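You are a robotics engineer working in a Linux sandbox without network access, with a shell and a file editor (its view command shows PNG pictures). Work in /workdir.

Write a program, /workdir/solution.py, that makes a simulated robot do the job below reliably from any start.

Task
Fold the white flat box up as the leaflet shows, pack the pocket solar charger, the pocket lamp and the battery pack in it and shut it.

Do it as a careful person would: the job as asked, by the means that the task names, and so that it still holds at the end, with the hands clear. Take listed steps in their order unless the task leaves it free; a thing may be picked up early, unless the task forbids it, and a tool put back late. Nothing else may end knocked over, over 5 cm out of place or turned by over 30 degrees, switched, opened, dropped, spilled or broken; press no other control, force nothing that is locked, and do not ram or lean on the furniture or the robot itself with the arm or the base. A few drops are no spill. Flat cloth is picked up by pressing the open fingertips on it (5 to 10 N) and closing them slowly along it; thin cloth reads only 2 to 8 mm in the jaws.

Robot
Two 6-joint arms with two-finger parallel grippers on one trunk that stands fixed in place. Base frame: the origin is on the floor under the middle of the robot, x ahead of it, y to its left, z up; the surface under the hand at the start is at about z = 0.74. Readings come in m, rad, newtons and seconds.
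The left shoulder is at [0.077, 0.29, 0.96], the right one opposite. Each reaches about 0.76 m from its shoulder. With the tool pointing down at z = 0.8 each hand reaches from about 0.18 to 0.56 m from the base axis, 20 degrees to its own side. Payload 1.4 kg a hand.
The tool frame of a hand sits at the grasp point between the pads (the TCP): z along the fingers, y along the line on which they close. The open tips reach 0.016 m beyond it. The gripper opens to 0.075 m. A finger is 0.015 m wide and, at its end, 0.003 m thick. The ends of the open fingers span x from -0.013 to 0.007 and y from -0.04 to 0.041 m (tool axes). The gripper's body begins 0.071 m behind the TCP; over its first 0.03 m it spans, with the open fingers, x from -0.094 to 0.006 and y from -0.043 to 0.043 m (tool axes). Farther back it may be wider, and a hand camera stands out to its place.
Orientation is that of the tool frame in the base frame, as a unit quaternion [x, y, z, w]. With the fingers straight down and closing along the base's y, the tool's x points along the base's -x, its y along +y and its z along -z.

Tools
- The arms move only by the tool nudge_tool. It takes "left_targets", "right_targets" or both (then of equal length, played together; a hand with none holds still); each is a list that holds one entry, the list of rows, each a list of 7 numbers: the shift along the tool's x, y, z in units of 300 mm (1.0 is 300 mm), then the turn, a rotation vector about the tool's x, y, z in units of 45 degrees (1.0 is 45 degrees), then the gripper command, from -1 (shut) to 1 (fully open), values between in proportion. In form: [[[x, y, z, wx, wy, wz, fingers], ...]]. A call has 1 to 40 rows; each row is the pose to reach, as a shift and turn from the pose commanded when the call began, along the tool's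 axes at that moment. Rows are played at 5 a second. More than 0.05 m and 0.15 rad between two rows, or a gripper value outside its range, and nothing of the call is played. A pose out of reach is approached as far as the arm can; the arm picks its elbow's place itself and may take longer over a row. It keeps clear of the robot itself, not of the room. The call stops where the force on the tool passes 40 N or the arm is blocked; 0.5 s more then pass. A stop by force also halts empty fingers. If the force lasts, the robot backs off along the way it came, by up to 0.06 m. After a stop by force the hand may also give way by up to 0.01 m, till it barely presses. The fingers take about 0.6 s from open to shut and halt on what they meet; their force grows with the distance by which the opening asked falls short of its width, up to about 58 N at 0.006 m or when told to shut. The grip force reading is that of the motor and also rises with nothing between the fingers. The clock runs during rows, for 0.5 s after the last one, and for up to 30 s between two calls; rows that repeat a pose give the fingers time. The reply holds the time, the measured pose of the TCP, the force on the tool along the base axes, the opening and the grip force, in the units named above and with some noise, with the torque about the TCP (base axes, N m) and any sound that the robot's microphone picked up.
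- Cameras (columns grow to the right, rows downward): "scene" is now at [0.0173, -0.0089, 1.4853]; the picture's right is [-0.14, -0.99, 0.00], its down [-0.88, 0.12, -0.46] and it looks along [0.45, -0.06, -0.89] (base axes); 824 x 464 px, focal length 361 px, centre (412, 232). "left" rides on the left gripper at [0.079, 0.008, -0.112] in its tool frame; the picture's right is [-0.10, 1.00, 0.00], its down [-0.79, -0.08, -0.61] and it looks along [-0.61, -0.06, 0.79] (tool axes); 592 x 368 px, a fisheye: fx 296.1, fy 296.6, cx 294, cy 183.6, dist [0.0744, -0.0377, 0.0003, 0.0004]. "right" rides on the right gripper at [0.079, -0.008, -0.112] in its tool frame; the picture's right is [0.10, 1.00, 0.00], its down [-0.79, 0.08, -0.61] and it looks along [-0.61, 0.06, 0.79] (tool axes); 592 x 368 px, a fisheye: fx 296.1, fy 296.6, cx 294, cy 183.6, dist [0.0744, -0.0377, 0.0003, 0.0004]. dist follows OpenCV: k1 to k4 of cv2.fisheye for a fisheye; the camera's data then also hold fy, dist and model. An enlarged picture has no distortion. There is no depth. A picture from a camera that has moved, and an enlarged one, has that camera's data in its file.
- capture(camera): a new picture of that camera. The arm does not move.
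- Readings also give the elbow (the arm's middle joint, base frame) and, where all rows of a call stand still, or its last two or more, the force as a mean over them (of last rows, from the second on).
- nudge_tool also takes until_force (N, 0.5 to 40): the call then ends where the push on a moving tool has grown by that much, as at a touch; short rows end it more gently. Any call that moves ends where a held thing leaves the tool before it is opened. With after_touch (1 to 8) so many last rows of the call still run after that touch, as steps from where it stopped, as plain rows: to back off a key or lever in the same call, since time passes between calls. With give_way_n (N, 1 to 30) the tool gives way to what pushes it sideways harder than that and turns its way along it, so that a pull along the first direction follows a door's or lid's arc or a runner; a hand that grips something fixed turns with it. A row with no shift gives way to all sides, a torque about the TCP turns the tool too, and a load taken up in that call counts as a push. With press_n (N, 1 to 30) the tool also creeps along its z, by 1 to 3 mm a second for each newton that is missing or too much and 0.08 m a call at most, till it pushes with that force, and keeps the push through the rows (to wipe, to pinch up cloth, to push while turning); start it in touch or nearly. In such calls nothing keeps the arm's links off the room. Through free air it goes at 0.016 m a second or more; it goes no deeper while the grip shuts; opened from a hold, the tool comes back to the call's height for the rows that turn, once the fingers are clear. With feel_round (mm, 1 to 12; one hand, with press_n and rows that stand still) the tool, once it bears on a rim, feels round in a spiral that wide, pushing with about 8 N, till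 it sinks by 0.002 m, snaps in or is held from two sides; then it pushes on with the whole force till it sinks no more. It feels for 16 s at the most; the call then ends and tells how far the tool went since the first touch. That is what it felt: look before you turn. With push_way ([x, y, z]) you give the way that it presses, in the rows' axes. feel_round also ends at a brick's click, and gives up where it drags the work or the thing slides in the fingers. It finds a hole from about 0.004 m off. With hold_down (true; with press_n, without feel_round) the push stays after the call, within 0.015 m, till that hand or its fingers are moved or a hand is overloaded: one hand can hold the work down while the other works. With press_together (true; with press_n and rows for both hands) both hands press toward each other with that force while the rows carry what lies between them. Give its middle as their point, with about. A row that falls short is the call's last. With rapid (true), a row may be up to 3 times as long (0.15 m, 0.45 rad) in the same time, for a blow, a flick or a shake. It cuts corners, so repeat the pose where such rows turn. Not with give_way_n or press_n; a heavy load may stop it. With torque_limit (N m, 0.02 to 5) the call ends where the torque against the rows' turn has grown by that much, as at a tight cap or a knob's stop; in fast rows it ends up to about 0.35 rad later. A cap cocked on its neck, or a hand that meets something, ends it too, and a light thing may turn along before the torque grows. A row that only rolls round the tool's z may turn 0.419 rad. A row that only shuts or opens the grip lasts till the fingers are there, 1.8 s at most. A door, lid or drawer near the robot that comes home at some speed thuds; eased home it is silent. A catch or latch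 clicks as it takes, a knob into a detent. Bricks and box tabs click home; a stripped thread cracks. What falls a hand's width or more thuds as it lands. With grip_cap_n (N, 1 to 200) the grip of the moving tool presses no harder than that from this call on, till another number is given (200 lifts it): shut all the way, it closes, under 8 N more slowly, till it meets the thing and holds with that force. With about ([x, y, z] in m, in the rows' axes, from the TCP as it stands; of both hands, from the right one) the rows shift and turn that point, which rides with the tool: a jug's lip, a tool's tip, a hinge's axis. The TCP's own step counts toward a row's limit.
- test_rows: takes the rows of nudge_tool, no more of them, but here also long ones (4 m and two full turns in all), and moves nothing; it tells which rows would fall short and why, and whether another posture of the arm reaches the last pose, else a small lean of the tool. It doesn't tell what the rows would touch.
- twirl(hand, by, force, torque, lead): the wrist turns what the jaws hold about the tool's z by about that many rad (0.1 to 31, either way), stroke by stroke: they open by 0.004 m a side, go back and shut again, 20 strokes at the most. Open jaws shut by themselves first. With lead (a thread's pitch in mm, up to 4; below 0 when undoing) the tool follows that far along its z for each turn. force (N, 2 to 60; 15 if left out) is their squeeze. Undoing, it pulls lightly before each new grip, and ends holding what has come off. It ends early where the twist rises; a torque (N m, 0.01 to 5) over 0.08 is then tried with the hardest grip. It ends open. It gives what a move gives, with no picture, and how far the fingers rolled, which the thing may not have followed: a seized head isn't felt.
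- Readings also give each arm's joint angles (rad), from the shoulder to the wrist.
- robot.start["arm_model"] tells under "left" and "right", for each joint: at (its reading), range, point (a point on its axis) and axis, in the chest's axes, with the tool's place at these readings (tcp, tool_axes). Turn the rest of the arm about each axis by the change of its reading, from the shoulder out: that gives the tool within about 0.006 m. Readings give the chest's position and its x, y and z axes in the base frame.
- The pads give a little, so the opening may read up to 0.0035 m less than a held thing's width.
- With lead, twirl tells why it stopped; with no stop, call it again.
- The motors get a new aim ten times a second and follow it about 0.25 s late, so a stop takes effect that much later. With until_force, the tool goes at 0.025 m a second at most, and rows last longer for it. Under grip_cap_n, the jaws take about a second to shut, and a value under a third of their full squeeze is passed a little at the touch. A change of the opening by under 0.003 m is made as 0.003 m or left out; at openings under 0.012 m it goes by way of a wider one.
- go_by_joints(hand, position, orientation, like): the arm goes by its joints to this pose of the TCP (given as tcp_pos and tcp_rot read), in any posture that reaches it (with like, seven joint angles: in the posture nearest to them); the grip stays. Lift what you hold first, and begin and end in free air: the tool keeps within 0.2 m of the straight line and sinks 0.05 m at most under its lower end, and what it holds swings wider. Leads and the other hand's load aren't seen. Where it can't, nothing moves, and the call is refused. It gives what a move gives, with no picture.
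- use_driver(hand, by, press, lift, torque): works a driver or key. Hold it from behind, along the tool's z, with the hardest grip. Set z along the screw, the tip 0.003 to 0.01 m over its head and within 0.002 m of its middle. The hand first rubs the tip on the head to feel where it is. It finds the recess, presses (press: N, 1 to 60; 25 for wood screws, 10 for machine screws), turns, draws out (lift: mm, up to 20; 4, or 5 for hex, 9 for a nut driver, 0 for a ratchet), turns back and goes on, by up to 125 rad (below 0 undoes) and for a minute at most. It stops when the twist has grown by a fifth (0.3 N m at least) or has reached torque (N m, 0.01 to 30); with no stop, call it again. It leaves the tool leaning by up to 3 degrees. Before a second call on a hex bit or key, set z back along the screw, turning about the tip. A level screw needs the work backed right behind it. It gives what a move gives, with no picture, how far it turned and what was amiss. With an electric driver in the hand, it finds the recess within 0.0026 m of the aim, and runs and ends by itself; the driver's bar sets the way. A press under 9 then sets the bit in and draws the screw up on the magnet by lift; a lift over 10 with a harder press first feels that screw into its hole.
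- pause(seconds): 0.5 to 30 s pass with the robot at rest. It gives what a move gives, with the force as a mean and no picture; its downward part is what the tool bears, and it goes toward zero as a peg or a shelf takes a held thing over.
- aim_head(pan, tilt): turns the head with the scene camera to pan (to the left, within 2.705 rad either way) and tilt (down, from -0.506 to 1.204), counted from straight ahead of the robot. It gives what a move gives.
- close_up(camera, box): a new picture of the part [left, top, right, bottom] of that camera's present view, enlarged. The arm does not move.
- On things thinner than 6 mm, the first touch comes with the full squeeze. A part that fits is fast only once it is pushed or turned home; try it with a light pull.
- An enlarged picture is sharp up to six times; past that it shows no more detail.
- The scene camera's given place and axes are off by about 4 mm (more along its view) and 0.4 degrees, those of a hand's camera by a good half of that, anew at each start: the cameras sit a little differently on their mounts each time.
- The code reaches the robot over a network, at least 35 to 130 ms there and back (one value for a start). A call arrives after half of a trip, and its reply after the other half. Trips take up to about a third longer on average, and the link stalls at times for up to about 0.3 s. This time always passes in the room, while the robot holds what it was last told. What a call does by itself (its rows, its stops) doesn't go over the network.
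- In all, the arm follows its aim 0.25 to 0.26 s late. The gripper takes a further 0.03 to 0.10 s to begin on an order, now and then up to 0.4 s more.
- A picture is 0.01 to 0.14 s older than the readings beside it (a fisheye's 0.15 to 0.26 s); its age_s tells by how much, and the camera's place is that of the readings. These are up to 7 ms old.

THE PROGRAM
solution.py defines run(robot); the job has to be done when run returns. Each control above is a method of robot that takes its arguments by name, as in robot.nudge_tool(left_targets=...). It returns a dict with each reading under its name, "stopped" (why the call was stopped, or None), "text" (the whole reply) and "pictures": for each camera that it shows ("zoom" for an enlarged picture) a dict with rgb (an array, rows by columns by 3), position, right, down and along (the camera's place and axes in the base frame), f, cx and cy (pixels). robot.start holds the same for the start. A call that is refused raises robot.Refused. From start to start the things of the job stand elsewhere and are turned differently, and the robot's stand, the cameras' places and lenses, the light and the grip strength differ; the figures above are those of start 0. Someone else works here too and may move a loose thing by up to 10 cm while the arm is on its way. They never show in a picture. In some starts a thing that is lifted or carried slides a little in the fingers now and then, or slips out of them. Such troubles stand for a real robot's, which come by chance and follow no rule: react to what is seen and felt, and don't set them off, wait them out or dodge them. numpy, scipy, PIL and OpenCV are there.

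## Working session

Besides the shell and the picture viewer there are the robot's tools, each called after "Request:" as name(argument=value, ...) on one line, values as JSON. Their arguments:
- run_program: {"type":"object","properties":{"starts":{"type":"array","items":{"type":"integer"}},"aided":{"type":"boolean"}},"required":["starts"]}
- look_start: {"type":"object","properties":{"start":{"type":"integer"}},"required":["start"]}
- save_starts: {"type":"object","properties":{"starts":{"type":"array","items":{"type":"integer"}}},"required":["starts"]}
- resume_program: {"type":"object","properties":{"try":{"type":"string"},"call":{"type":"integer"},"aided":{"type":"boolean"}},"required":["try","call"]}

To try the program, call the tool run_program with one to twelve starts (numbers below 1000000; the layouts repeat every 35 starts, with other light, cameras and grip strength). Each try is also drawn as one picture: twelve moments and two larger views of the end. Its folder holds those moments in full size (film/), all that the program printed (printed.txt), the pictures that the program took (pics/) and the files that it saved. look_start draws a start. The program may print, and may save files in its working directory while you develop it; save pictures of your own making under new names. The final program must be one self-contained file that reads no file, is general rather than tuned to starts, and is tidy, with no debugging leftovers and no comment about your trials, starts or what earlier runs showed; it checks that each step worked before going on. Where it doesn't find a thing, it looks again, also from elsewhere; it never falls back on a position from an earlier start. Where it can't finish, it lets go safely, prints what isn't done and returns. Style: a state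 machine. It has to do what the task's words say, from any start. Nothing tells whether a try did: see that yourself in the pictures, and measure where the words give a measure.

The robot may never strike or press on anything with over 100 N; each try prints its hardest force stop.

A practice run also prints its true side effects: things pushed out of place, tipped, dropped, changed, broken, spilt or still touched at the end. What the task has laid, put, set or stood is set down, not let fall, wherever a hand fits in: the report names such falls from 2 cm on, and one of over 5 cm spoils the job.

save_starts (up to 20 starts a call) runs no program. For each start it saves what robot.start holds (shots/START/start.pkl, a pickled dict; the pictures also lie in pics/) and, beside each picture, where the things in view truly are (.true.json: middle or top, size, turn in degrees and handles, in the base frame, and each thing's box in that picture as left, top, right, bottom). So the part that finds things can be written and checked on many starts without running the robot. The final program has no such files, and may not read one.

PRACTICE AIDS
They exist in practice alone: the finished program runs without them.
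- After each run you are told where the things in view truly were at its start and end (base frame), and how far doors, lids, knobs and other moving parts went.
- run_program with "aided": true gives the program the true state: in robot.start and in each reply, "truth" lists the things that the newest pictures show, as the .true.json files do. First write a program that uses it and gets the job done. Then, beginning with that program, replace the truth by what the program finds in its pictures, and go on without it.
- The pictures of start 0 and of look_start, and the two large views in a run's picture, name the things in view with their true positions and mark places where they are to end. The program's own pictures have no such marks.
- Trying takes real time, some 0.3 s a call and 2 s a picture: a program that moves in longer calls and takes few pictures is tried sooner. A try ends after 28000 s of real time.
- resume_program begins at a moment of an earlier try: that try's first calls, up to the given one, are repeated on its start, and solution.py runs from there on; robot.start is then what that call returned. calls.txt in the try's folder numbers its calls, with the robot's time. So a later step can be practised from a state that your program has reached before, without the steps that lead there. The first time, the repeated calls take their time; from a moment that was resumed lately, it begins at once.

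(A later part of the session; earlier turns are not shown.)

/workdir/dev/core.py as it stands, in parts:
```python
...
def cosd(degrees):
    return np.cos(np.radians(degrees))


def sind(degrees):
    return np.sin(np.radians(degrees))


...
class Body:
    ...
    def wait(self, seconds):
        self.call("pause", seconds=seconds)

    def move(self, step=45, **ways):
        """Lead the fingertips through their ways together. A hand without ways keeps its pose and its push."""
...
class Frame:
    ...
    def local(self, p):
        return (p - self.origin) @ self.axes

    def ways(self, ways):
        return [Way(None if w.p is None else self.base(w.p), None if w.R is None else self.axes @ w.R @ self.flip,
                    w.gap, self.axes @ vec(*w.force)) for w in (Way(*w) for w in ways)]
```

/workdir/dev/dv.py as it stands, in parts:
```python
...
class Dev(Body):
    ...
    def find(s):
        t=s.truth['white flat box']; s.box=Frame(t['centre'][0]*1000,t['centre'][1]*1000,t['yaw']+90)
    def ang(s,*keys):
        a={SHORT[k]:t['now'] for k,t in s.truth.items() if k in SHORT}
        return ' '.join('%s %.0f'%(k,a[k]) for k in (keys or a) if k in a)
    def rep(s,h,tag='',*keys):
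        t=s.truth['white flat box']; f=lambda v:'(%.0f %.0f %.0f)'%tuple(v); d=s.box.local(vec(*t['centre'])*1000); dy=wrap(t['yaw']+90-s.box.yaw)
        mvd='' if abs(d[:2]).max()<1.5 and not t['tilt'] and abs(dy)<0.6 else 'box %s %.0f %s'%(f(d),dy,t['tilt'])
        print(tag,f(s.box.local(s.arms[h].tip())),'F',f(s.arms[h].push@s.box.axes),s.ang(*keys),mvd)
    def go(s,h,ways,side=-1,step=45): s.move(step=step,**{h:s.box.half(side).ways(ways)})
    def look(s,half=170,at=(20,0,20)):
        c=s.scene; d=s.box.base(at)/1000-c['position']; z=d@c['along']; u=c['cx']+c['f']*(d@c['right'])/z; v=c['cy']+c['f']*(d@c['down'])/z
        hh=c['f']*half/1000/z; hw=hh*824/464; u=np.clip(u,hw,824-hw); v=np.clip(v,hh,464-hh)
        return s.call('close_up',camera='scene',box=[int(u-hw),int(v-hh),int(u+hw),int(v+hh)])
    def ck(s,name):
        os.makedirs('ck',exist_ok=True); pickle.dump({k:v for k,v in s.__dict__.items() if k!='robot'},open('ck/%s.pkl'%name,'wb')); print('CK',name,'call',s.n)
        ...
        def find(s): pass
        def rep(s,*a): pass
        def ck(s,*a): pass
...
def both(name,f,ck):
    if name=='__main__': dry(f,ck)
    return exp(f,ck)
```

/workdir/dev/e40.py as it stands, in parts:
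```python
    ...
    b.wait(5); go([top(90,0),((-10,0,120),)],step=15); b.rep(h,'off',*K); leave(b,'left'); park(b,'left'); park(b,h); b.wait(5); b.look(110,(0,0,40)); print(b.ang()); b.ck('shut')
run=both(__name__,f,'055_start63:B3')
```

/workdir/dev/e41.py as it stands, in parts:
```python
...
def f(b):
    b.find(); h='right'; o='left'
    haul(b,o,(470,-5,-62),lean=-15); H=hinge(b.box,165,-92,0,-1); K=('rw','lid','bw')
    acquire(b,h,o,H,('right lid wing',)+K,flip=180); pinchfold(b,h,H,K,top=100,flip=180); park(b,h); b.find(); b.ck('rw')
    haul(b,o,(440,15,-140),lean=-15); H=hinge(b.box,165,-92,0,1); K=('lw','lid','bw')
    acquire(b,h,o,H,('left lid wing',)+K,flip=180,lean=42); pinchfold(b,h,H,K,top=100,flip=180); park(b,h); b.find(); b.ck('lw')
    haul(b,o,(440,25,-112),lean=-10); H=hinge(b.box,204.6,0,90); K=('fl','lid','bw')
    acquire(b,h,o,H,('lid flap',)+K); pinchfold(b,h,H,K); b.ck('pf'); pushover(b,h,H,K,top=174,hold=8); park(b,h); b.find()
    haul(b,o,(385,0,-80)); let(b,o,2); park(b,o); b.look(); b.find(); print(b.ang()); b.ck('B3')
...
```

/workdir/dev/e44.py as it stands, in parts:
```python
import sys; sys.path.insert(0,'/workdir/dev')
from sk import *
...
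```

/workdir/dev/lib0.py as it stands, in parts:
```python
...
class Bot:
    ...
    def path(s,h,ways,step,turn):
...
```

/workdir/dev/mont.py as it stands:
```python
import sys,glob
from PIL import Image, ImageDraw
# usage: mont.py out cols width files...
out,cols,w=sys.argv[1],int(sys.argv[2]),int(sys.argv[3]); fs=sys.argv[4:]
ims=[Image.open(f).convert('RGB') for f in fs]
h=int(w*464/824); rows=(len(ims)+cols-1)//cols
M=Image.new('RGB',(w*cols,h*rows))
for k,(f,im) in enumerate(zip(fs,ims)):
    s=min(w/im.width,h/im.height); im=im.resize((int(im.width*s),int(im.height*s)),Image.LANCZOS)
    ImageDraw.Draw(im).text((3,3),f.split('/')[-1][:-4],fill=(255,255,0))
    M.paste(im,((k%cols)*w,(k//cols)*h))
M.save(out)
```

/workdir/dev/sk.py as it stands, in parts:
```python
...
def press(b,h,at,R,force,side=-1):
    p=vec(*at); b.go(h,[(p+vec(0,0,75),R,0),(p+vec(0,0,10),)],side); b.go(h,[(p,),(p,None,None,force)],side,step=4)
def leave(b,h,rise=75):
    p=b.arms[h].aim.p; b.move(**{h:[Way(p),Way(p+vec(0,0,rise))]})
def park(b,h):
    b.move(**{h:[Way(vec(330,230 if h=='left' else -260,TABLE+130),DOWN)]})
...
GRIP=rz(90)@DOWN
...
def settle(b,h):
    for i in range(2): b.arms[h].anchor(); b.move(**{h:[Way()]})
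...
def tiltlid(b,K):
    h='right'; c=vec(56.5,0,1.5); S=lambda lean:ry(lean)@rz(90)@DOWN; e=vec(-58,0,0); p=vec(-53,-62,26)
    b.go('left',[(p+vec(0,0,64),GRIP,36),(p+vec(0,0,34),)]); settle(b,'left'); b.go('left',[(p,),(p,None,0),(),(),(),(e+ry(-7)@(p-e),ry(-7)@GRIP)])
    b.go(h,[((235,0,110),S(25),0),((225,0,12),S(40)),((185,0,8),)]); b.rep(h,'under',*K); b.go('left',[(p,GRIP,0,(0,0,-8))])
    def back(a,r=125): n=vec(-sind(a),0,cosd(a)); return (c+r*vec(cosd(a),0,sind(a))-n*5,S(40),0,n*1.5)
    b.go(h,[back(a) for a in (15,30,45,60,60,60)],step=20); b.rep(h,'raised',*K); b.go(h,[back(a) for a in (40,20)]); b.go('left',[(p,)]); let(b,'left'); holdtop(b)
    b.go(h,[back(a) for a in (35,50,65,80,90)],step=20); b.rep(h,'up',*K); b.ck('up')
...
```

View /workdir/runs/056_start63/pics/388_zoom.png

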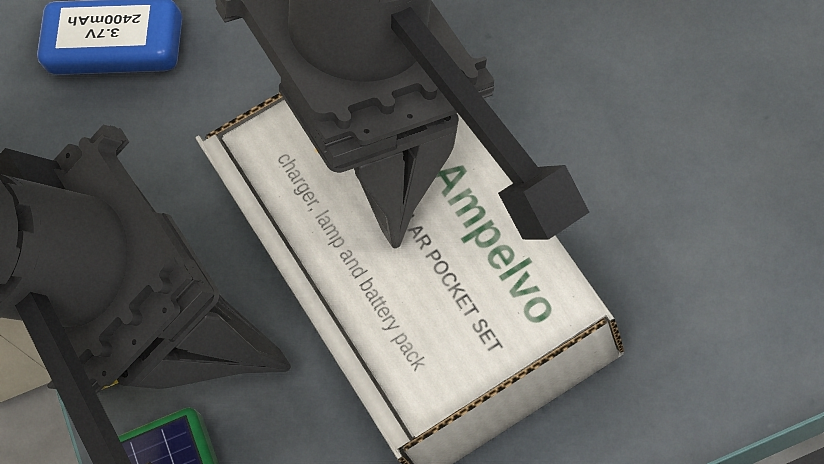

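```bash
cd /workdir; cat > dev/e45.py <<'E'
import sys; sys.path.insert(0,'/workdir/dev')
from sk import *
def unbend(b,to):
    press(b,'left',(125,0,3),ry(-30)@rz(90)@DOWN,(3,0,-20)); h='right'; R=ry(15)@rz(90)@DOWN
    b.go(h,[((180,0,90),R,0),((180,0,26),)])
    at=lambda a,F:(vec(204.6+26*cosd(a)-4*sind(a),0,1.5+26*sind(a)+4*cosd(a)),R,0,F*vec(sind(a),0,-cosd(a)))
    for a in (75,65,55,45,35,25):
        b.go(h,[at(90,3),at(a,8),at(a,8)],step=10); x=b.ang('fl'); b.go(h,[at(90,0),((180,0,26),)]); b.rep(h,x,'fl')
        if b.truth['lid flap']['now']<to: break
    leave(b,h); leave(b,'left'); park(b,'left'); b.find()
def tuck(b,K):
    h='right'; go=lambda w,**kw:b.go(h,w,**kw); S=lambda lean:ry(lean)@rz(90)@DOWN
    def top(a,f=2.5,r=76): n=vec(-cosd(a),0,-sind(a)); return (vec(56.5-r*sind(a),0,46.5+r*cosd(a))-n*4,S(40-a/5),0,n*f)
    for a,F in ((15,2.5),(30,3),(45,3.5)): go([top(a,F)],step=15); b.rep(h,a,*K)
    R=ry(-40)@rz(90)@DOWN; b.go('left',[((-54,0,52),),((-85,0,66),R)]); b.find()
    for a,F in ((58,3.5),(66,4),(72,4)): go([top(a,F)],step=15); b.rep(h,a,*K)
    b.look(110,(0,0,40)); b.ck('rest')
    for u in (-62,-54,-48,-42,-36): b.go('left',[((u,0,66),R,0,(1,0,0))],step=5); b.rep('left',u,*K)
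    go([top(82,5)],step=10); b.rep(h,82,*K); b.go('left',[((-85,0,70),)]); b.rep('left','away',*K)
    for F in (7,15): go([top(90,F)],step=15); b.rep(h,'F%d'%F,*K)
    b.look(110,(0,0,40))
    b.wait(5); go([top(90,0),((-10,0,120),)],step=15); b.rep(h,'off',*K); leave(b,'left'); park(b,'left'); park(b,h); b.wait(10); b.look(110,(0,0,40)); print(b.ang()); b.ck('shut')
def f(b):
    b.find(); unbend(b,87); b.ck('unbent'); K=('bw','lid','fl'); tiltlid(b,K); tuck(b,K)
run=both(__name__,f,'055_start63:B3')
E
python3 dev/e45.py && cp dev/e45.py solution.py
```

```text
 qe l [0. 0. 0. 0. 0. 0.] [ 1.  1.  1. -1.  1.  1.] [-0.  0. -0.]
  ! call 356 arms 26
  ! call 357 arms 19
  ! call 358 arms 13
  ! call 359 arms 16
fw 89 wt 88 iw 91 rfe 90 rs 92 lfe 90 bw 0 ls 91 rbe 90 lbe 97 lid -0 rw 98 lw 93 fl 103
dry end 366 seconds 76.8
```

Request:
resume_program(try="055_start63", call=313, aided=true)

```text
start 63: the program ran to its end; ended at 778 s after 58 calls; force stops 0; side effects: none; picture: runs/060_start63/film.png
truly, at the start (base frame, m): white flat box middle [0.378, -0.088, 0.741], turned -90.0 degrees; pocket solar charger middle [0.356, 0.105, 0.748], turned 56.0 degrees; white flat box inside top [0.38, -0.088, 0.743], turned -90.0 degrees; pocket lamp middle [0.453, 0.107, 0.749], turned -126.0 degrees; battery pack middle [0.548, 0.113, 0.749], turned -26.0 degrees; white flat box front wall middle [0.299, -0.088, 0.741], turned to -0.0 degrees (shut 90.0, open 0.0); white flat box wall top middle [0.273, -0.088, 0.741], turned to -0.0 degrees (shut 90.0, open 0.0); white flat box inner wall middle [0.248, -0.088, 0.741], turned to -0.0 degrees (shut 90.0, open 0.0); white flat box right front ear middle [0.297, -0.207, 0.741], turned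 to -0.0 degrees (shut 90.0, open 0.0); white flat box right side middle [0.378, -0.207, 0.741], turned to 0.0 degrees (shut 90.0, open 0.0); white flat box left front ear middle [0.297, 0.031, 0.741], turned to -0.0 degrees (shut 90.0, open 0.0); white flat box back wall middle [0.458, -0.088, 0.741], turned to -0.0 degrees (shut 90.0, open 0.0); white flat box left side middle [0.378, 0.031, 0.741], turned to 0.0 degrees (shut 90.0, open 0.0); white flat box right back ear middle [0.457, -0.207, 0.741], turned to 0.0 degrees (shut 90.0, open 0.0); white flat box left back ear middle [0.457, 0.031, 0.741], turned to 0.0 degrees (shut 90.0, open 0.0); white flat box lid middle [0.532, -0.088, 0.741], turned to -0.0 degrees (shut 90.0, open 0.0)
truly, at the end (base frame, m): white flat box middle [0.355, 0.054, 0.741], turned -171.0 degrees; pocket solar charger middle [0.299, 0.162, 0.748], turned 90.0 degrees; white flat box inside top [0.355, 0.052, 0.743], turned -171.0 degrees; pocket lamp middle [0.399, 0.168, 0.749], turned -90.0 degrees; battery pack middle [0.549, 0.119, 0.749], turned -22.0 degrees; white flat box wall top middle [0.346, 0.107, 0.787], turned to 88.5 degrees (shut 90.0, open 0.0); white flat box front wall middle [0.346, 0.11, 0.764], turned to 89.4 degrees (shut 90.0, open 0.0); white flat box inner wall middle [0.347, 0.103, 0.765], turned to 90.6 degrees (shut 90.0, open 0.0); white flat box lid flap middle [0.363, 0.007, 0.883], turned to 64.4 degrees (shut 90.0, open 0.0); white flat box left side middle [0.45, 0.07, 0.764], turned to 91.0 degrees (shut 90.0, open 0.0); white flat box right side middle [0.26, 0.038, 0.764], turned to 91.6 degrees (shut 90.0, open 0.0); white flat box lid middle [0.367, -0.02, 0.827], turned to 49.4 degrees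 (shut 90.0, open 0.0); white flat box right lid wing middle [0.276, -0.019, 0.827], turned to 97.6 degrees (shut 90.0, open 0.0); white flat box left lid wing middle [0.455, 0.011, 0.827], turned to 92.7 degrees (shut 90.0, open 0.0); white flat box left back ear middle [0.433, 0.013, 0.763], turned to 90.7 degrees (shut 90.0, open 0.0); white flat box right back ear middle [0.294, -0.01, 0.763], turned to 90.2 degrees (shut 90.0, open 0.0)
truly, parts that move: white flat box front wall turns from 90 (shut) to 0 (open) degrees: -0 at the start, -0 to 90.6 on the way, 89.4 at the end; white flat box wall top turns from 90 (shut) to 0 (open) degrees: -0 at the start, -0 to 89.6 on the way, 88.5 at the end; white flat box inner wall turns from 90 (shut) to 0 (open) degrees: -0 at the start, -0 to 91.2 on the way, 90.6 at the end; white flat box right front ear turns from 90 (shut) to 0 (open) degrees: -0 at the start, -0 to -0 on the way, -0 at the end; white flat box right side turns from 90 (shut) to 0 (open) degrees: 0 at the start, 0 to 91.7 on the way, 91.6 at the end; white flat box left front ear turns from 90 (shut) to 0 (open) degrees: -0 at the start, -0 to -0 on the way, -0 at the end; white flat box back wall turns from 90 (shut) to 0 (open) degrees: -0 at the start, -0.1 to 90.8 on the way, 70.5 at the end; white flat box left side turns from 90 (shut) to 0 (open) degrees: 0 at the start, 0 to 91.1 on the way, 91 at the end
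fl 58 (189 -1 22) F (-1 0 -0) fl 126 
fl 85 (190 -1 19) F (-2 -1 0) fl 130 
fl 85 (188 -1 22) F (-2 -1 -0) fl 130 
fl 85 (190 -2 22) F (-2 -0 -0) fl 127 
fl 85 (190 -3 21) F (-2 1 -0) fl 128 
fl 85 (189 -2 22) F (-2 -0 -0) fl 128 
CK unbent call 331
under (191 3 6) F (-3 1 -1) bw -0 lid 0 fl 85 box (-1 0 8) 0 7
raised (124 1 105) F (-1 0 2) bw 49 lid 11 fl 85 box (-1 0 3) 0 1
 qe l [ 0.  1. -0. -5. -0.  1.] [ 1.  1.  1. -1.  1.  1.] [-1.  1. -0.]
held (-56 -3 44) F (-0 -1 -14) wt 88 box (-2 -1 2) 0 1
up (61 -0 125) F (-1 0 1) bw 80 lid 9 fl 85 box (-2 -1 4) 0 2
CK up call 346
15 (38 -0 120) F (-2 1 0) bw 91 lid 9 fl 85 box (-2 -1 3) 0 2
30 (24 -1 110) F (-2 1 -1) bw 91 lid 21 fl 85 box (-3 -0 4) 0 3
45 (6 -1 97) F (-2 2 -2) bw 91 lid 41 fl 85 box (-3 -0 3) 0 2
58 (-5 -0 85) F (-2 3 -2) bw 91 lid 44 fl 85 box (-23 1 1) -1 0
66 (-10 0 79) F (-2 0 -5) bw 91 lid 51 fl 85 box (-23 1 1) -1 0
72 (-11 0 78) F (-3 2 -7) bw 91 lid 52 fl 84 box (-23 1 1) -1 0
CK rest call 354
-62 (-66 -2 65) F (2 -2 2) bw 91 lid 52 fl 85 box (-23 1 1) -1 0
-54 (-61 -2 59) F (3 2 2) bw 91 lid 52 fl 97 box (-23 1 1) -1 0
-48 (-57 -2 57) F (3 1 3) bw 91 lid 52 fl 104 box (-23 1 1) -1 0
-42 (-51 -2 55) F (3 1 2) bw 91 lid 52 fl 113 box (-23 1 1) -1 0
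-36 (-47 -2 54) F (2 0 2) bw 91 lid 52 fl 121 box (-23 1 1) -1 0
82 (-11 0 76) F (-4 -0 -11) bw 91 lid 53 fl 121 box (-23 1 1) -1 0
away (-87 0 69) F (-1 0 1) bw 91 lid 70 fl 82 box (-23 1 1) -1 0
F7 (-18 1 61) F (-2 1 -13) bw 91 lid 71 fl 80 box (-23 1 1) -1 0
F15 (-17 1 59) F (-2 -0 -20) bw 90 lid 72 fl 78 box (-23 1 1) -1 0
off (-11 -2 118) F (-0 -0 1) bw 84 lid 70 fl 64 box (-25 0 1) -1 0
fw 89 wt 88 iw 91 rfe 90 rs 92 lfe 90 bw 70 ls 91 rbe 90 lbe 91 lid 49 rw 98 lw 93 fl 64
CK shut call 371
```

```bash
cd /workdir; cat > dev/e46.py <<'E'
import sys,time; sys.path.insert(0,'/workdir/dev')
from sk import *
def f(b):
    b.find(); K=('bw','lid','fl'); tiltlid(b,K)
    h='right'; go=lambda w,**kw:b.go(h,w,**kw); S=lambda lean:ry(lean)@rz(90)@DOWN
    def top(a,f=2.5,r=76): n=vec(-cosd(a),0,-sind(a)); return (vec(56.5-r*sind(a),0,46.5+r*cosd(a))-n*4,S(40-a/5),0,n*f)
    go([top(a,F) for a,F in ((15,2.5),(30,3),(45,3.5),(58,4),(70,5),(80,6),(90,7))],step=15); b.rep(h,90,*K)
    for T in (10,30,60,120,120):
        go([top(90,10)],step=15); b.rep(h,'on',*K); t=time.time()
        for i in range(max(T//30,1)): b.wait(min(T,30))
        t=time.time()-t; go([top(90,0),((10,0,130),)],step=25); b.wait(3); b.rep(h,'T%d real %.0f'%(T,t),*K); b.wait(10); print(b.ang(*K))
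        go([top(a,F) for a,F in ((30,3),(45,3.5),(58,4),(70,5),(80,6),(90,7))],step=15)
run=both(__name__,f,'055_start63:B3')
E
python3 dev/e46.py && cp dev/e46.py solution.py
```

```text
 qe l [0. 0. 0. 0. 0. 0.] [ 1.  1.  1. -1.  1.  1.] [-0.  0. -0.]
bw 0 lid -0 fl 103
bw 0 lid -0 fl 103
bw 0 lid -0 fl 103
bw 0 lid -0 fl 103
bw 0 lid -0 fl 103
dry end 344 seconds 52.2
```

Request:
resume_program(try="055_start63", call=313, aided=true)

```text
start 63: the program ran to its end; ended at 1156 s after 53 calls; force stops 0; side effects: pk charger on the floor; pk lamp on the floor; pk box lid is still touched; picture: runs/061_start63/film.png
truly, at the start (base frame, m): white flat box middle [0.378, -0.088, 0.741], turned -90.0 degrees; pocket solar charger middle [0.356, 0.105, 0.748], turned 56.0 degrees; white flat box inside top [0.38, -0.088, 0.743], turned -90.0 degrees; pocket lamp middle [0.453, 0.107, 0.749], turned -126.0 degrees; battery pack middle [0.548, 0.113, 0.749], turned -26.0 degrees; white flat box front wall middle [0.299, -0.088, 0.741], turned to -0.0 degrees (shut 90.0, open 0.0); white flat box wall top middle [0.273, -0.088, 0.741], turned to -0.0 degrees (shut 90.0, open 0.0); white flat box inner wall middle [0.248, -0.088, 0.741], turned to -0.0 degrees (shut 90.0, open 0.0); white flat box right front ear middle [0.297, -0.207, 0.741], turned to -0.0 degrees (shut 90.0, open 0.0); white flat box right side middle [0.378, -0.207, 0.741], turned to 0.0 degrees (shut 90.0, open 0.0); white flat box left front ear middle [0.297, 0.031, 0.741], turned to -0.0 degrees (shut 90.0, open 0.0); white flat box back wall middle [0.458, -0.088, 0.741], turned to -0.0 degrees (shut 90.0, open 0.0); white flat box left side middle [0.378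, 0.031, 0.741], turned to 0.0 degrees (shut 90.0, open 0.0); white flat box right back ear middle [0.457, -0.207, 0.741], turned to 0.0 degrees (shut 90.0, open 0.0); white flat box left back ear middle [0.457, 0.031, 0.741], turned to 0.0 degrees (shut 90.0, open 0.0); white flat box lid middle [0.532, -0.088, 0.741], turned to -0.0 degrees (shut 90.0, open 0.0)
truly, at the end (base frame, m): white flat box middle [0.328, 0.211, 0.76], turned -170.0 degrees; pocket solar charger middle [0.304, 0.244, 0.008], turned -173.0 degrees; white flat box inside top [0.329, 0.209, 0.761], turned -170.0 degrees; pocket lamp middle [0.086, 0.712, 0.009], turned -132.0 degrees; battery pack middle [0.549, 0.119, 0.749], turned -22.0 degrees; white flat box lid flap middle [0.36, 0.026, 0.788], turned to 103.5 degrees (shut 90.0, open 0.0); white flat box back wall middle [0.341, 0.136, 0.742], turned to 19.2 degrees (shut 90.0, open 0.0); white flat box lid middle [0.353, 0.065, 0.757], turned to 17.2 degrees (shut 90.0, open 0.0); white flat box right back ear middle [0.268, 0.142, 0.763], turned to 89.1 degrees (shut 90.0, open 0.0); white flat box right lid wing middle [0.264, 0.052, 0.773], turned to 97.3 degrees (shut 90.0, open 0.0); white flat box left back ear middle [0.408, 0.169, 0.765], turned to 96.3 degrees (shut 90.0, open 0.0); white flat box right side middle [0.235, 0.188, 0.781], turned to 91.0 degrees (shut 90.0, open 0.0); white flat box left lid wing middle [0.443, 0.083, 0.773], turned to 92.4 degrees (shut 90.0, open 0.0); white flat box inner wall middle [0.322, 0.25, 0.798], turned to 91.8 degrees (shut 90.0, open 0.0); white flat box wall top middle [0.322, 0.246, 0.82], turned to 87.2 degrees (shut 90.0, open 0.0); white flat box right front ear middle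 [0.254, 0.242, 0.798], turned to 89.6 degrees (shut 90.0, open 0.0)
truly, parts that move: white flat box front wall turns from 90 (shut) to 0 (open) degrees: -0 at the start, -0 to 90.5 on the way, 89.4 at the end; white flat box wall top turns from 90 (shut) to 0 (open) degrees: -0 at the start, -0 to 88.5 on the way, 87.2 at the end; white flat box inner wall turns from 90 (shut) to 0 (open) degrees: -0 at the start, -0 to 92.7 on the way, 91.8 at the end; white flat box right front ear turns from 90 (shut) to 0 (open) degrees: -0 at the start, -0 to 89.6 on the way, 89.6 at the end; white flat box right side turns from 90 (shut) to 0 (open) degrees: 0 at the start, 0 to 91.7 on the way, 91 at the end; white flat box left front ear turns from 90 (shut) to 0 (open) degrees: -0 at the start, -0 to -0 on the way, -0 at the end; white flat box back wall turns from 90 (shut) to 0 (open) degrees: -0 at the start, -0 to 57.8 on the way, 19.2 at the end; white flat box left side turns from 90 (shut) to 0 (open) degrees: 0 at the start, 0 to 91.1 on the way, 91 at the end
under (190 2 7) F (-4 -2 1) bw 0 lid 0 fl 103 box (-4 1 7) 0 6
raised (124 2 106) F (-2 -0 1) bw 49 lid 12 fl 103 box (-4 1 2) 0 0
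 qe l [-1. -0. -1.  2. -1. -6.] [ 1.  1.  1. -1.  1.  1.] [-0. -0. -0.]
held (-55 -4 42) F (-1 -2 -14) wt 87 box (-6 1 2) 0 0
up (59 -2 125) F (-1 0 -0) bw 37 lid 5 fl 103 box (-64 -2 17) 5 16
CK up call 328
 TEXT heard: thud
90 (-5 -2 49) F (-5 2 -9) bw 58 lid 12 fl 106 box (-119 1 1) 1 0
 TEXT heard: thud, thud
on (1 -3 43) F (-4 2 -8) bw 40 lid 34 fl 110 box (-120 1 1) 1 0
T10 real 6 (12 0 125) F (-1 1 -0) bw 26 lid 23 fl 104 box (-159 -0 1) 2 0
bw 26 lid 23 fl 104
on (4 -9 14) F (0 -0 0) bw 19 lid 17 fl 104 box (-201 1 18) -1 17
T30 real 15 (12 -2 125) F (0 0 -0) bw 19 lid 23 fl 104 box (-202 0 20) 0 19
bw 19 lid 22 fl 104
on (3 -11 15) F (-1 3 -1) bw 19 lid 17 fl 104 box (-203 0 20) 0 19
T60 real 30 (13 -1 125) F (0 -0 -0) bw 19 lid 22 fl 104 box (-202 0 20) 0 19
bw 19 lid 21 fl 104
on (4 -10 16) F (-1 2 -1) bw 19 lid 18 fl 104 box (-203 0 20) 0 19
T120 real 66 (11 -0 125) F (-1 0 1) bw 19 lid 22 fl 104 box (-202 0 20) 0 19
bw 19 lid 21 fl 104
on (2 -10 16) F (0 -1 0) bw 19 lid 17 fl 104 box (-203 0 20) 0 19
T120 real 68 (11 0 126) F (1 0 0) bw 19 lid 22 fl 104 box (-203 0 20) 0 19
bw 19 lid 21 fl 104
```

```bash
cd /workdir; cat > dev/e47.py <<'E'
import sys,time; sys.path.insert(0,'/workdir/dev')
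from sk import *
def f(b):
    b.find(); K=('bw','lid')
    h='right'; c=vec(56.5,0,1.5); S=lambda lean:ry(lean)@rz(90)@DOWN; e=vec(-58,0,0); p=vec(-53,-62,26)
    b.go('left',[(p+vec(0,0,64),GRIP,36),(p+vec(0,0,34),)]); settle(b,'left'); b.go('left',[(p,),(p,None,0),(),(),(),(e+ry(-7)@(p-e),ry(-7)@GRIP)])
    b.go(h,[((235,0,110),S(25),0),((225,0,12),S(40)),((185,0,8),)]); b.go('left',[(p,GRIP,0,(0,0,-8))])
    def back(a,r=110,F=2): n=vec(-sind(a),0,cosd(a)); return (c+r*vec(cosd(a),0,sind(a))-n*5,S(40),0,n*F)
    b.go(h,[back(a) for a in (15,30,45)],step=20)
    for T in (0,5,15,30,60,120):
        b.go(h,[back(a) for a in (60,80)]+[back(95,F=4)]*2,step=25); b.rep(h,'on',*K)
        for i in range(max(T//30,T>0)): b.wait(min(T,30))
        if T: b.rep(h,'end',*K)
        b.go(h,[back(a,F=0) for a in (75,60,45,40,40)],step=45); b.rep(h,'T%d'%T,*K)
    b.wait(30); print(b.ang(*K))
run=both(__name__,f,'055_start63:B3')
E
python3 dev/e47.py && cp dev/e47.py solution.py
```

```text
bw 0 lid -0
dry end 332 seconds 31.8
```

Request:
resume_program(try="055_start63", call=313, aided=true)

```text
start 63: the program ran to its end; ended at 986 s after 29 calls; force stops 0; side effects: pk box front is still touched; pk box inner is still touched; picture: runs/062_start63/film.png
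truly, at the start (base frame, m): white flat box middle [0.378, -0.088, 0.741], turned -90.0 degrees; pocket solar charger middle [0.356, 0.105, 0.748], turned 56.0 degrees; white flat box inside top [0.38, -0.088, 0.743], turned -90.0 degrees; pocket lamp middle [0.453, 0.107, 0.749], turned -126.0 degrees; battery pack middle [0.548, 0.113, 0.749], turned -26.0 degrees; white flat box front wall middle [0.299, -0.088, 0.741], turned to -0.0 degrees (shut 90.0, open 0.0); white flat box wall top middle [0.273, -0.088, 0.741], turned to -0.0 degrees (shut 90.0, open 0.0); white flat box inner wall middle [0.248, -0.088, 0.741], turned to -0.0 degrees (shut 90.0, open 0.0); white flat box right front ear middle [0.297, -0.207, 0.741], turned to -0.0 degrees (shut 90.0, open 0.0); white flat box right side middle [0.378, -0.207, 0.741], turned to 0.0 degrees (shut 90.0, open 0.0); white flat box left front ear middle [0.297, 0.031, 0.741], turned to -0.0 degrees (shut 90.0, open 0.0); white flat box back wall middle [0.458, -0.088, 0.741], turned to -0.0 degrees (shut 90.0, open 0.0); white flat box left side middle [0.378, 0.031, 0.741], turned to 0.0 degrees (shut 90.0, open 0.0); white flat box right back ear middle [0.457, -0.207, 0.741], turned to 0.0 degrees (shut 90.0, open 0.0); white flat box left back ear middle [0.457, 0.031, 0.741], turned to 0.0 degrees (shut 90.0, open 0.0); white flat box lid middle [0.532, -0.088, 0.741], turned to -0.0 degrees (shut 90.0, open 0.0)
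truly, at the end (base frame, m): white flat box middle [0.363, 0.02, 0.741], turned -169.0 degrees; pocket solar charger middle [0.299, 0.162, 0.748], turned 90.0 degrees; white flat box inside top [0.363, 0.018, 0.743], turned -169.0 degrees; pocket lamp middle [0.399, 0.168, 0.749], turned -90.0 degrees; battery pack middle [0.549, 0.119, 0.749], turned -22.0 degrees; white flat box lid middle [0.385, -0.098, 0.814], turned to 1.7 degrees (shut 90.0, open 0.0); white flat box lid flap middle [0.388, -0.114, 0.862], turned to 103.2 degrees (shut 90.0, open 0.0); white flat box wall top middle [0.353, 0.072, 0.787], turned to 89.3 degrees (shut 90.0, open 0.0); white flat box inner wall middle [0.353, 0.069, 0.764], turned to 91.3 degrees (shut 90.0, open 0.0); white flat box front wall middle [0.352, 0.075, 0.764], turned to 90.5 degrees (shut 90.0, open 0.0); white flat box right side middle [0.268, 0.002, 0.764], turned to 91.4 degrees (shut 90.0, open 0.0); white flat box right lid wing middle [0.295, -0.104, 0.827], turned to 97.5 degrees (shut 90.0, open 0.0); white flat box right back ear middle [0.303, -0.046, 0.763], turned to 89.8 degrees (shut 90.0, open 0.0); white flat box back wall middle [0.376, -0.051, 0.758], turned to 48.1 degrees (shut 90.0, open 0.0); white flat box left lid wing middle [0.473, -0.07, 0.827], turned to 92.5 degrees (shut 90.0, open 0.0); white flat box left back ear middle [0.442, -0.016, 0.764], turned to 96.7 degrees (shut 90.0, open 0.0)
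truly, parts that move: white flat box front wall turns from 90 (shut) to 0 (open) degrees: -0 at the start, -0 to 90.5 on the way, 90.5 at the end; white flat box wall top turns from 90 (shut) to 0 (open) degrees: -0 at the start, -0 to 89.4 on the way, 89.3 at the end; white flat box inner wall turns from 90 (shut) to 0 (open) degrees: -0 at the start, -0 to 92.1 on the way, 91.3 at the end; white flat box right front ear turns from 90 (shut) to 0 (open) degrees: -0 at the start, -0 to -0 on the way, -0 at the end; white flat box right side turns from 90 (shut) to 0 (open) degrees: 0 at the start, 0 to 91.7 on the way, 91.4 at the end; white flat box left front ear turns from 90 (shut) to 0 (open) degrees: -0 at the start, -0 to -0 on the way, -0 at the end; white flat box back wall turns from 90 (shut) to 0 (open) degrees: -0 at the start, -0.1 to 90.4 on the way, 48.1 at the end; white flat box left side turns from 90 (shut) to 0 (open) degrees: 0 at the start, 0 to 91.1 on the way, 91.1 at the end
on (44 -1 113) F (-1 1 0) bw 86 lid 10 box (-10 2 1) 1 0
T0 (146 -1 66) F (-1 1 -1) bw 40 lid 2 box (-10 2 1) 1 0
on (44 -2 111) F (-1 1 1) bw 88 lid 7 box (-10 2 1) 1 0
end (43 -2 111) F (-1 1 1) bw 88 lid 7 box (-10 2 1) 1 0
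T5 (145 -1 67) F (-0 0 -1) bw 46 lid 2 box (-10 2 1) 1 0
on (42 -2 114) F (-1 -0 0) bw 90 lid 6 box (-10 2 1) 1 0
end (41 -2 115) F (-2 1 0) bw 90 lid 6 box (-10 2 1) 1 0
T15 (144 -1 66) F (-0 1 -0) bw 48 lid 2 box (-10 2 1) 1 0
on (42 -4 113) F (-1 0 1) bw 90 lid 5 box (-10 2 1) 1 0
end (42 -3 114) F (-1 -0 0) bw 90 lid 5 box (-10 2 1) 1 0
T30 (145 0 69) F (0 -0 -1) bw 48 lid 2 box (-10 2 1) 1 0
on (44 -2 114) F (-1 1 1) bw 89 lid 5 box (-10 2 1) 1 0
end (43 -1 115) F (-1 0 -0) bw 89 lid 5 box (-9 2 1) 1 0
T60 (146 -1 66) F (2 1 0) bw 48 lid 2 box (-9 2 1) 1 0
on (42 -3 114) F (-0 0 1) bw 90 lid 6 box (-9 2 1) 1 0
end (41 -2 115) F (-1 0 -0) bw 90 lid 6 box (-9 2 1) 1 0
T120 (145 -1 66) F (1 0 0) bw 48 lid 2 box (-9 2 1) 1 0
bw 48 lid 2
```

```bash
cd /workdir; ls runs/060_start63/pics; python3 dev/mont.py pics/a.png 2 700 runs/060_start63/pics/*zoom.png
```

```text
375_zoom.json
375_zoom.png
417_zoom.json
417_zoom.png
427_zoom.json
427_zoom.png
435_zoom.json
435_zoom.png
```

View /workdir/pics/a.png

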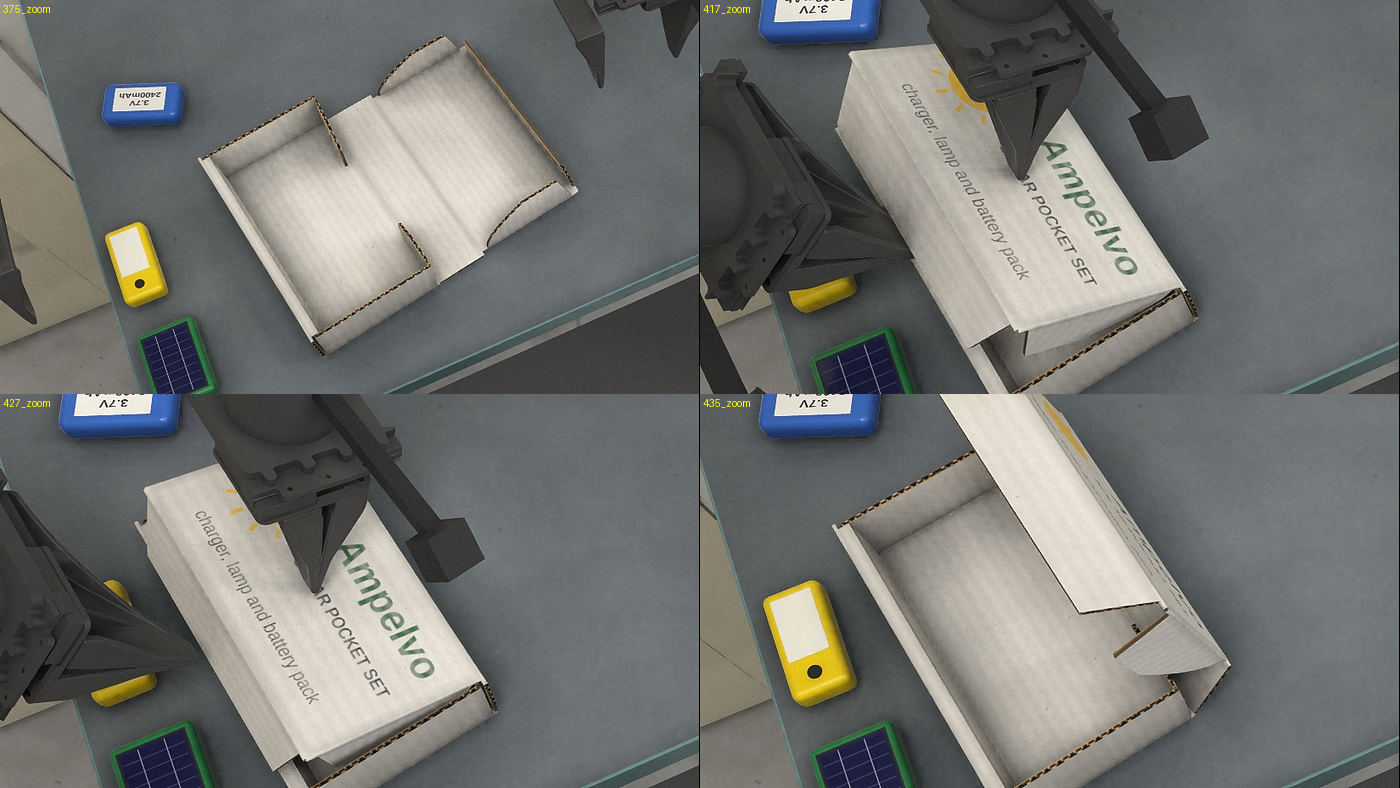

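```bash
cd /workdir; cat > dev/e48.py <<'E'
import sys; sys.path.insert(0,'/workdir/dev')
from sk import *
def f(b):
    K=('bw','lid','fl'); h='right'; go=lambda w,**kw:b.go(h,w,**kw); S=lambda lean:ry(lean)@rz(90)@DOWN
    old=b.box; b.find(); print(old.local(b.box.origin))
    def top(a,f=2.5,r=70,fu=0): n=vec(-cosd(a),0,-sind(a)); return (vec(56.5-r*sind(a),0,46.5+r*cosd(a))-n*3,S(25),0,n*f+vec(fu,0,0))
    R=ry(-45)@rz(90)@DOWN
    go([top(54,3,56)],step=10); b.rep(h,54,*K)
    b.go('left',[((-85,0,66),R)]); b.rep('left','away',*K)
    go([top(66,3,62)],step=10); b.rep(h,66,*K)
    for u,F in ((-58,0),(-50,2),(-44,3),(-39,4)): b.go('left',[((u,0,69),R,0,(F,0,F*.2))],step=5); b.rep('left',u,*K)
    b.look(110,(0,0,40))
    for a,z in ((72,62),(78,56)):
        b.move(step=5,right=b.box.ways([top(a,4.5,62,-1)]),left=b.box.ways([((-43,0,z),R,0,(3.5,0,0))])); b.rep('left',a,*K)
    b.go('left',[((-80,0,62),)]); b.rep('left','away',*K)
    for F in (6,12,20): go([top(90,F,70)],step=10); b.rep(h,'F%d'%F,*K)
    b.look(110,(0,0,40))
    b.wait(5); go([top(90,0),((-10,0,120),)],step=15); b.rep(h,'off',*K); leave(b,'left'); park(b,'left'); park(b,h); b.wait(10); b.look(110,(0,0,40)); print(b.ang()); b.ck('shut')
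run=both(__name__,f,'060_start63:rest')
E
python3 dev/e48.py && cp dev/e48.py solution.py
```

```text
[0. 0. 0.]
  ! call 361 arms 27
fw 89 wt 88 iw 90 rfe 90 rs 92 lfe 90 bw 91 ls 91 rbe 91 lbe 97 lid 52 rw 98 lw 93 fl 84
dry end 371 seconds 20.6
```

Request:
resume_program(try="060_start63", call=354, aided=true)

```text
start 63: the program ran to its end; ended at 783 s after 22 calls; force stops 0; side effects: none; picture: runs/063_start63/film.png
truly, at the start (base frame, m): white flat box middle [0.378, -0.088, 0.741], turned -90.0 degrees; pocket solar charger middle [0.356, 0.105, 0.748], turned 56.0 degrees; white flat box inside top [0.38, -0.088, 0.743], turned -90.0 degrees; pocket lamp middle [0.453, 0.107, 0.749], turned -126.0 degrees; battery pack middle [0.548, 0.113, 0.749], turned -26.0 degrees; white flat box front wall middle [0.299, -0.088, 0.741], turned to -0.0 degrees (shut 90.0, open 0.0); white flat box wall top middle [0.273, -0.088, 0.741], turned to -0.0 degrees (shut 90.0, open 0.0); white flat box inner wall middle [0.248, -0.088, 0.741], turned to -0.0 degrees (shut 90.0, open 0.0); white flat box right front ear middle [0.297, -0.207, 0.741], turned to -0.0 degrees (shut 90.0, open 0.0); white flat box right side middle [0.378, -0.207, 0.741], turned to 0.0 degrees (shut 90.0, open 0.0); white flat box left front ear middle [0.297, 0.031, 0.741], turned to -0.0 degrees (shut 90.0, open 0.0); white flat box back wall middle [0.458, -0.088, 0.741], turned to -0.0 degrees (shut 90.0, open 0.0); white flat box left side middle [0.378, 0.031, 0.741], turned to 0.0 degrees (shut 90.0, open 0.0); white flat box right back ear middle [0.457, -0.207, 0.741], turned to 0.0 degrees (shut 90.0, open 0.0); white flat box left back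 ear middle [0.457, 0.031, 0.741], turned to 0.0 degrees (shut 90.0, open 0.0); white flat box lid middle [0.532, -0.088, 0.741], turned to -0.0 degrees (shut 90.0, open 0.0)
truly, at the end (base frame, m): white flat box middle [0.354, 0.062, 0.741], turned -171.0 degrees; pocket solar charger middle [0.299, 0.162, 0.748], turned 90.0 degrees; white flat box inside top [0.354, 0.06, 0.743], turned -171.0 degrees; pocket lamp middle [0.399, 0.168, 0.749], turned -90.0 degrees; battery pack middle [0.549, 0.119, 0.749], turned -22.0 degrees; white flat box wall top middle [0.345, 0.114, 0.787], turned to 88.5 degrees (shut 90.0, open 0.0); white flat box front wall middle [0.345, 0.118, 0.764], turned to 89.3 degrees (shut 90.0, open 0.0); white flat box inner wall middle [0.346, 0.111, 0.765], turned to 90.6 degrees (shut 90.0, open 0.0); white flat box lid flap middle [0.359, 0.026, 0.871], turned to 85.7 degrees (shut 90.0, open 0.0); white flat box left side middle [0.449, 0.076, 0.764], turned to 90.9 degrees (shut 90.0, open 0.0); white flat box right side middle [0.259, 0.047, 0.764], turned to 91.6 degrees (shut 90.0, open 0.0); white flat box lid middle [0.364, -0.006, 0.826], turned to 55.4 degrees (shut 90.0, open 0.0); white flat box right lid wing middle [0.273, -0.004, 0.824], turned to 97.6 degrees (shut 90.0, open 0.0); white flat box left lid wing middle [0.452, 0.023, 0.824], turned to 92.7 degrees (shut 90.0, open 0.0); white flat box left back ear middle [0.432, 0.019, 0.763], turned to 89.2 degrees (shut 90.0, open 0.0); white flat box right back ear middle [0.292, -0.002, 0.763], turned to 89.2 degrees (shut 90.0, open 0.0)
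truly, parts that move: white flat box front wall turns from 90 (shut) to 0 (open) degrees: -0 at the start, -0 to 90.6 on the way, 89.3 at the end; white flat box wall top turns from 90 (shut) to 0 (open) degrees: -0 at the start, -0 to 89.6 on the way, 88.5 at the end; white flat box inner wall turns from 90 (shut) to 0 (open) degrees: -0 at the start, -0 to 91.2 on the way, 90.6 at the end; white flat box right front ear turns from 90 (shut) to 0 (open) degrees: -0 at the start, -0 to -0 on the way, -0 at the end; white flat box right side turns from 90 (shut) to 0 (open) degrees: 0 at the start, 0 to 91.7 on the way, 91.6 at the end; white flat box left front ear turns from 90 (shut) to 0 (open) degrees: -0 at the start, -0 to -0 on the way, -0 at the end; white flat box back wall turns from 90 (shut) to 0 (open) degrees: -0 at the start, -0.1 to 90.8 on the way, 72.4 at the end; white flat box left side turns from 90 (shut) to 0 (open) degrees: 0 at the start, 0 to 91.1 on the way, 90.9 at the end
[-23.2   1.    0. ]
54 (12 -1 80) F (-1 -2 -1) bw 91 lid 52 fl 84 
away (-87 2 68) F (-1 1 -1) bw 91 lid 52 fl 84 
66 (4 -1 69) F (-1 -1 -2) bw 91 lid 64 fl 84 box (-2 -1 1) 0 0
-58 (-58 1 70) F (1 1 -1) bw 91 lid 65 fl 84 box (-2 -1 1) 0 0
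-50 (-48 2 71) F (2 -0 -1) bw 91 lid 65 fl 93 box (-2 -1 1) 0 0
-44 (-42 2 72) F (2 -1 0) bw 91 lid 65 fl 113 box (-2 -1 1) 0 0
-39 (-36 1 73) F (4 -1 -0) bw 90 lid 65 fl 131 box (-2 -1 1) 0 0
72 (-41 2 64) F (2 1 0) bw 91 lid 70 fl 125 box (-2 -1 1) 0 0
78 (-41 2 57) F (3 -1 1) bw 90 lid 75 fl 125 box (-2 -1 1) 0 0
away (-80 1 64) F (-0 0 0) bw 91 lid 80 fl 97 box (-2 -1 1) 0 0
F6 (-1 -1 42) F (-3 1 -6) bw 91 lid 93 fl 89 box (-2 -1 1) 0 0
F12 (-0 -1 41) F (-2 0 -13) bw 91 lid 93 fl 89 box (-2 -1 1) 0 0
F20 (0 -2 39) F (-2 -1 -20) bw 91 lid 93 fl 89 box (-2 -1 1) 0 0
off (-7 0 115) F (-1 1 1) bw 72 lid 60 fl 86 box (-9 -1 8) 0 6
fw 89 wt 88 iw 91 rfe 90 rs 92 lfe 90 bw 72 ls 91 rbe 89 lbe 89 lid 55 rw 98 lw 93 fl 86
CK shut call 376
```

```bash
cd /workdir; cat >> dev/sk.py <<'E'
SS=lambda lean:ry(lean)@rz(90)@DOWN
def corner(bw,lid):
    d=lambda a:vec(cosd(a),0,sind(a)); return vec(56.5,0,1.5)+45*d(bw)+104.5*d(bw+lid)+1.5*d(bw+lid-90)
def vee(bw,lid,lean,g,F):
    ph=bw+lid; d=vec(cosd(ph),0,sind(ph)); e=vec(-cosd(lean),0,sind(lean))
    return (corner(bw,lid)-d*g*(e@d)+e*g/2,SS(lean),g,F)
def tuck2(b,K,push=(-70,-58,-48,-42)):
    h='right'; go=lambda w,**kw:b.go(h,w,**kw); R=ry(-45)@rz(90)@DOWN
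    def top(a,f=2.5,r=70,fu=0): n=vec(-cosd(a),0,-sind(a)); return (vec(56.5-r*sind(a),0,46.5+r*cosd(a))-n*3,SS(25),0,n*f+vec(fu,0,0))
    go([top(64,3,66,1)],step=10); b.rep(h,64,*K); b.find()
    b.go('left',[((-110,0,100),R,0),((-85,0,73),)])
    for u,F in zip(push,(0,1,2,3)): b.go('left',[((u,0,72),R,0,(F,0,F*.2))],step=5); b.rep('left',u,*K)
    for a,z in ((72,63),(79,56)):
        b.move(step=5,right=b.box.ways([top(a,4.5,66,-1)]),left=b.box.ways([((-44,0,z),R,0,(3.5,0,0))])); b.rep('left',a,*K)
    b.go('left',[((-80,0,62),)]); b.rep('left','away',*K)
    for F in (6,15): go([top(90,F,72)],step=10); b.rep(h,'F%d'%F,*K)
    b.wait(5); go([top(90,0),((-10,0,120),)],step=15); b.rep(h,'off',*K); leave(b,'left'); park(b,'left'); park(b,h); b.wait(10); b.look(110,(0,0,40)); print(b.ang()); b.ck('shut')
E
cat > dev/e49.py <<'E'
import sys; sys.path.insert(0,'/workdir/dev')
from sk import *
def f(b):
    K=('bw','lid','fl'); h='right'; go=lambda w,**kw:b.go(h,w,**kw); b.find()
    w=vee(70,49,25,30,(0,0,0)); go([(w[0]+vec(30,0,45),*w[1:]),(w[0]+vec(6,0,12),)]); settle(b,h)
    for bw,lid,lean in ((70,49,25),(76,52,22),(84,55,20),(90,60,20)): go([vee(bw,lid,lean,30,(-.5,0,-3.5))],step=6); b.rep(h,lid,*K)
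    b.look(110,(0,0,40)); p=vee(90,60,20,30,0)[0]; e=vec(-cosd(20),0,sind(20))
    go([(p-e*(30-g)/2,None,g,(-1,0,-3)) for g in (20,10,0,0)]); b.rep(h,'one',*K)
    tuck2(b,K)
run=both(__name__,f,'060_start63:shut')
E
python3 dev/e49.py && cp dev/e49.py solution.py
```

```text
  ! call 386 arms 29
  ! call 387 arms 29
fw 89 wt 88 iw 91 rfe 90 rs 92 lfe 90 bw 70 ls 91 rbe 90 lbe 91 lid 49 rw 98 lw 93 fl 64
dry end 394 seconds 29.6
```

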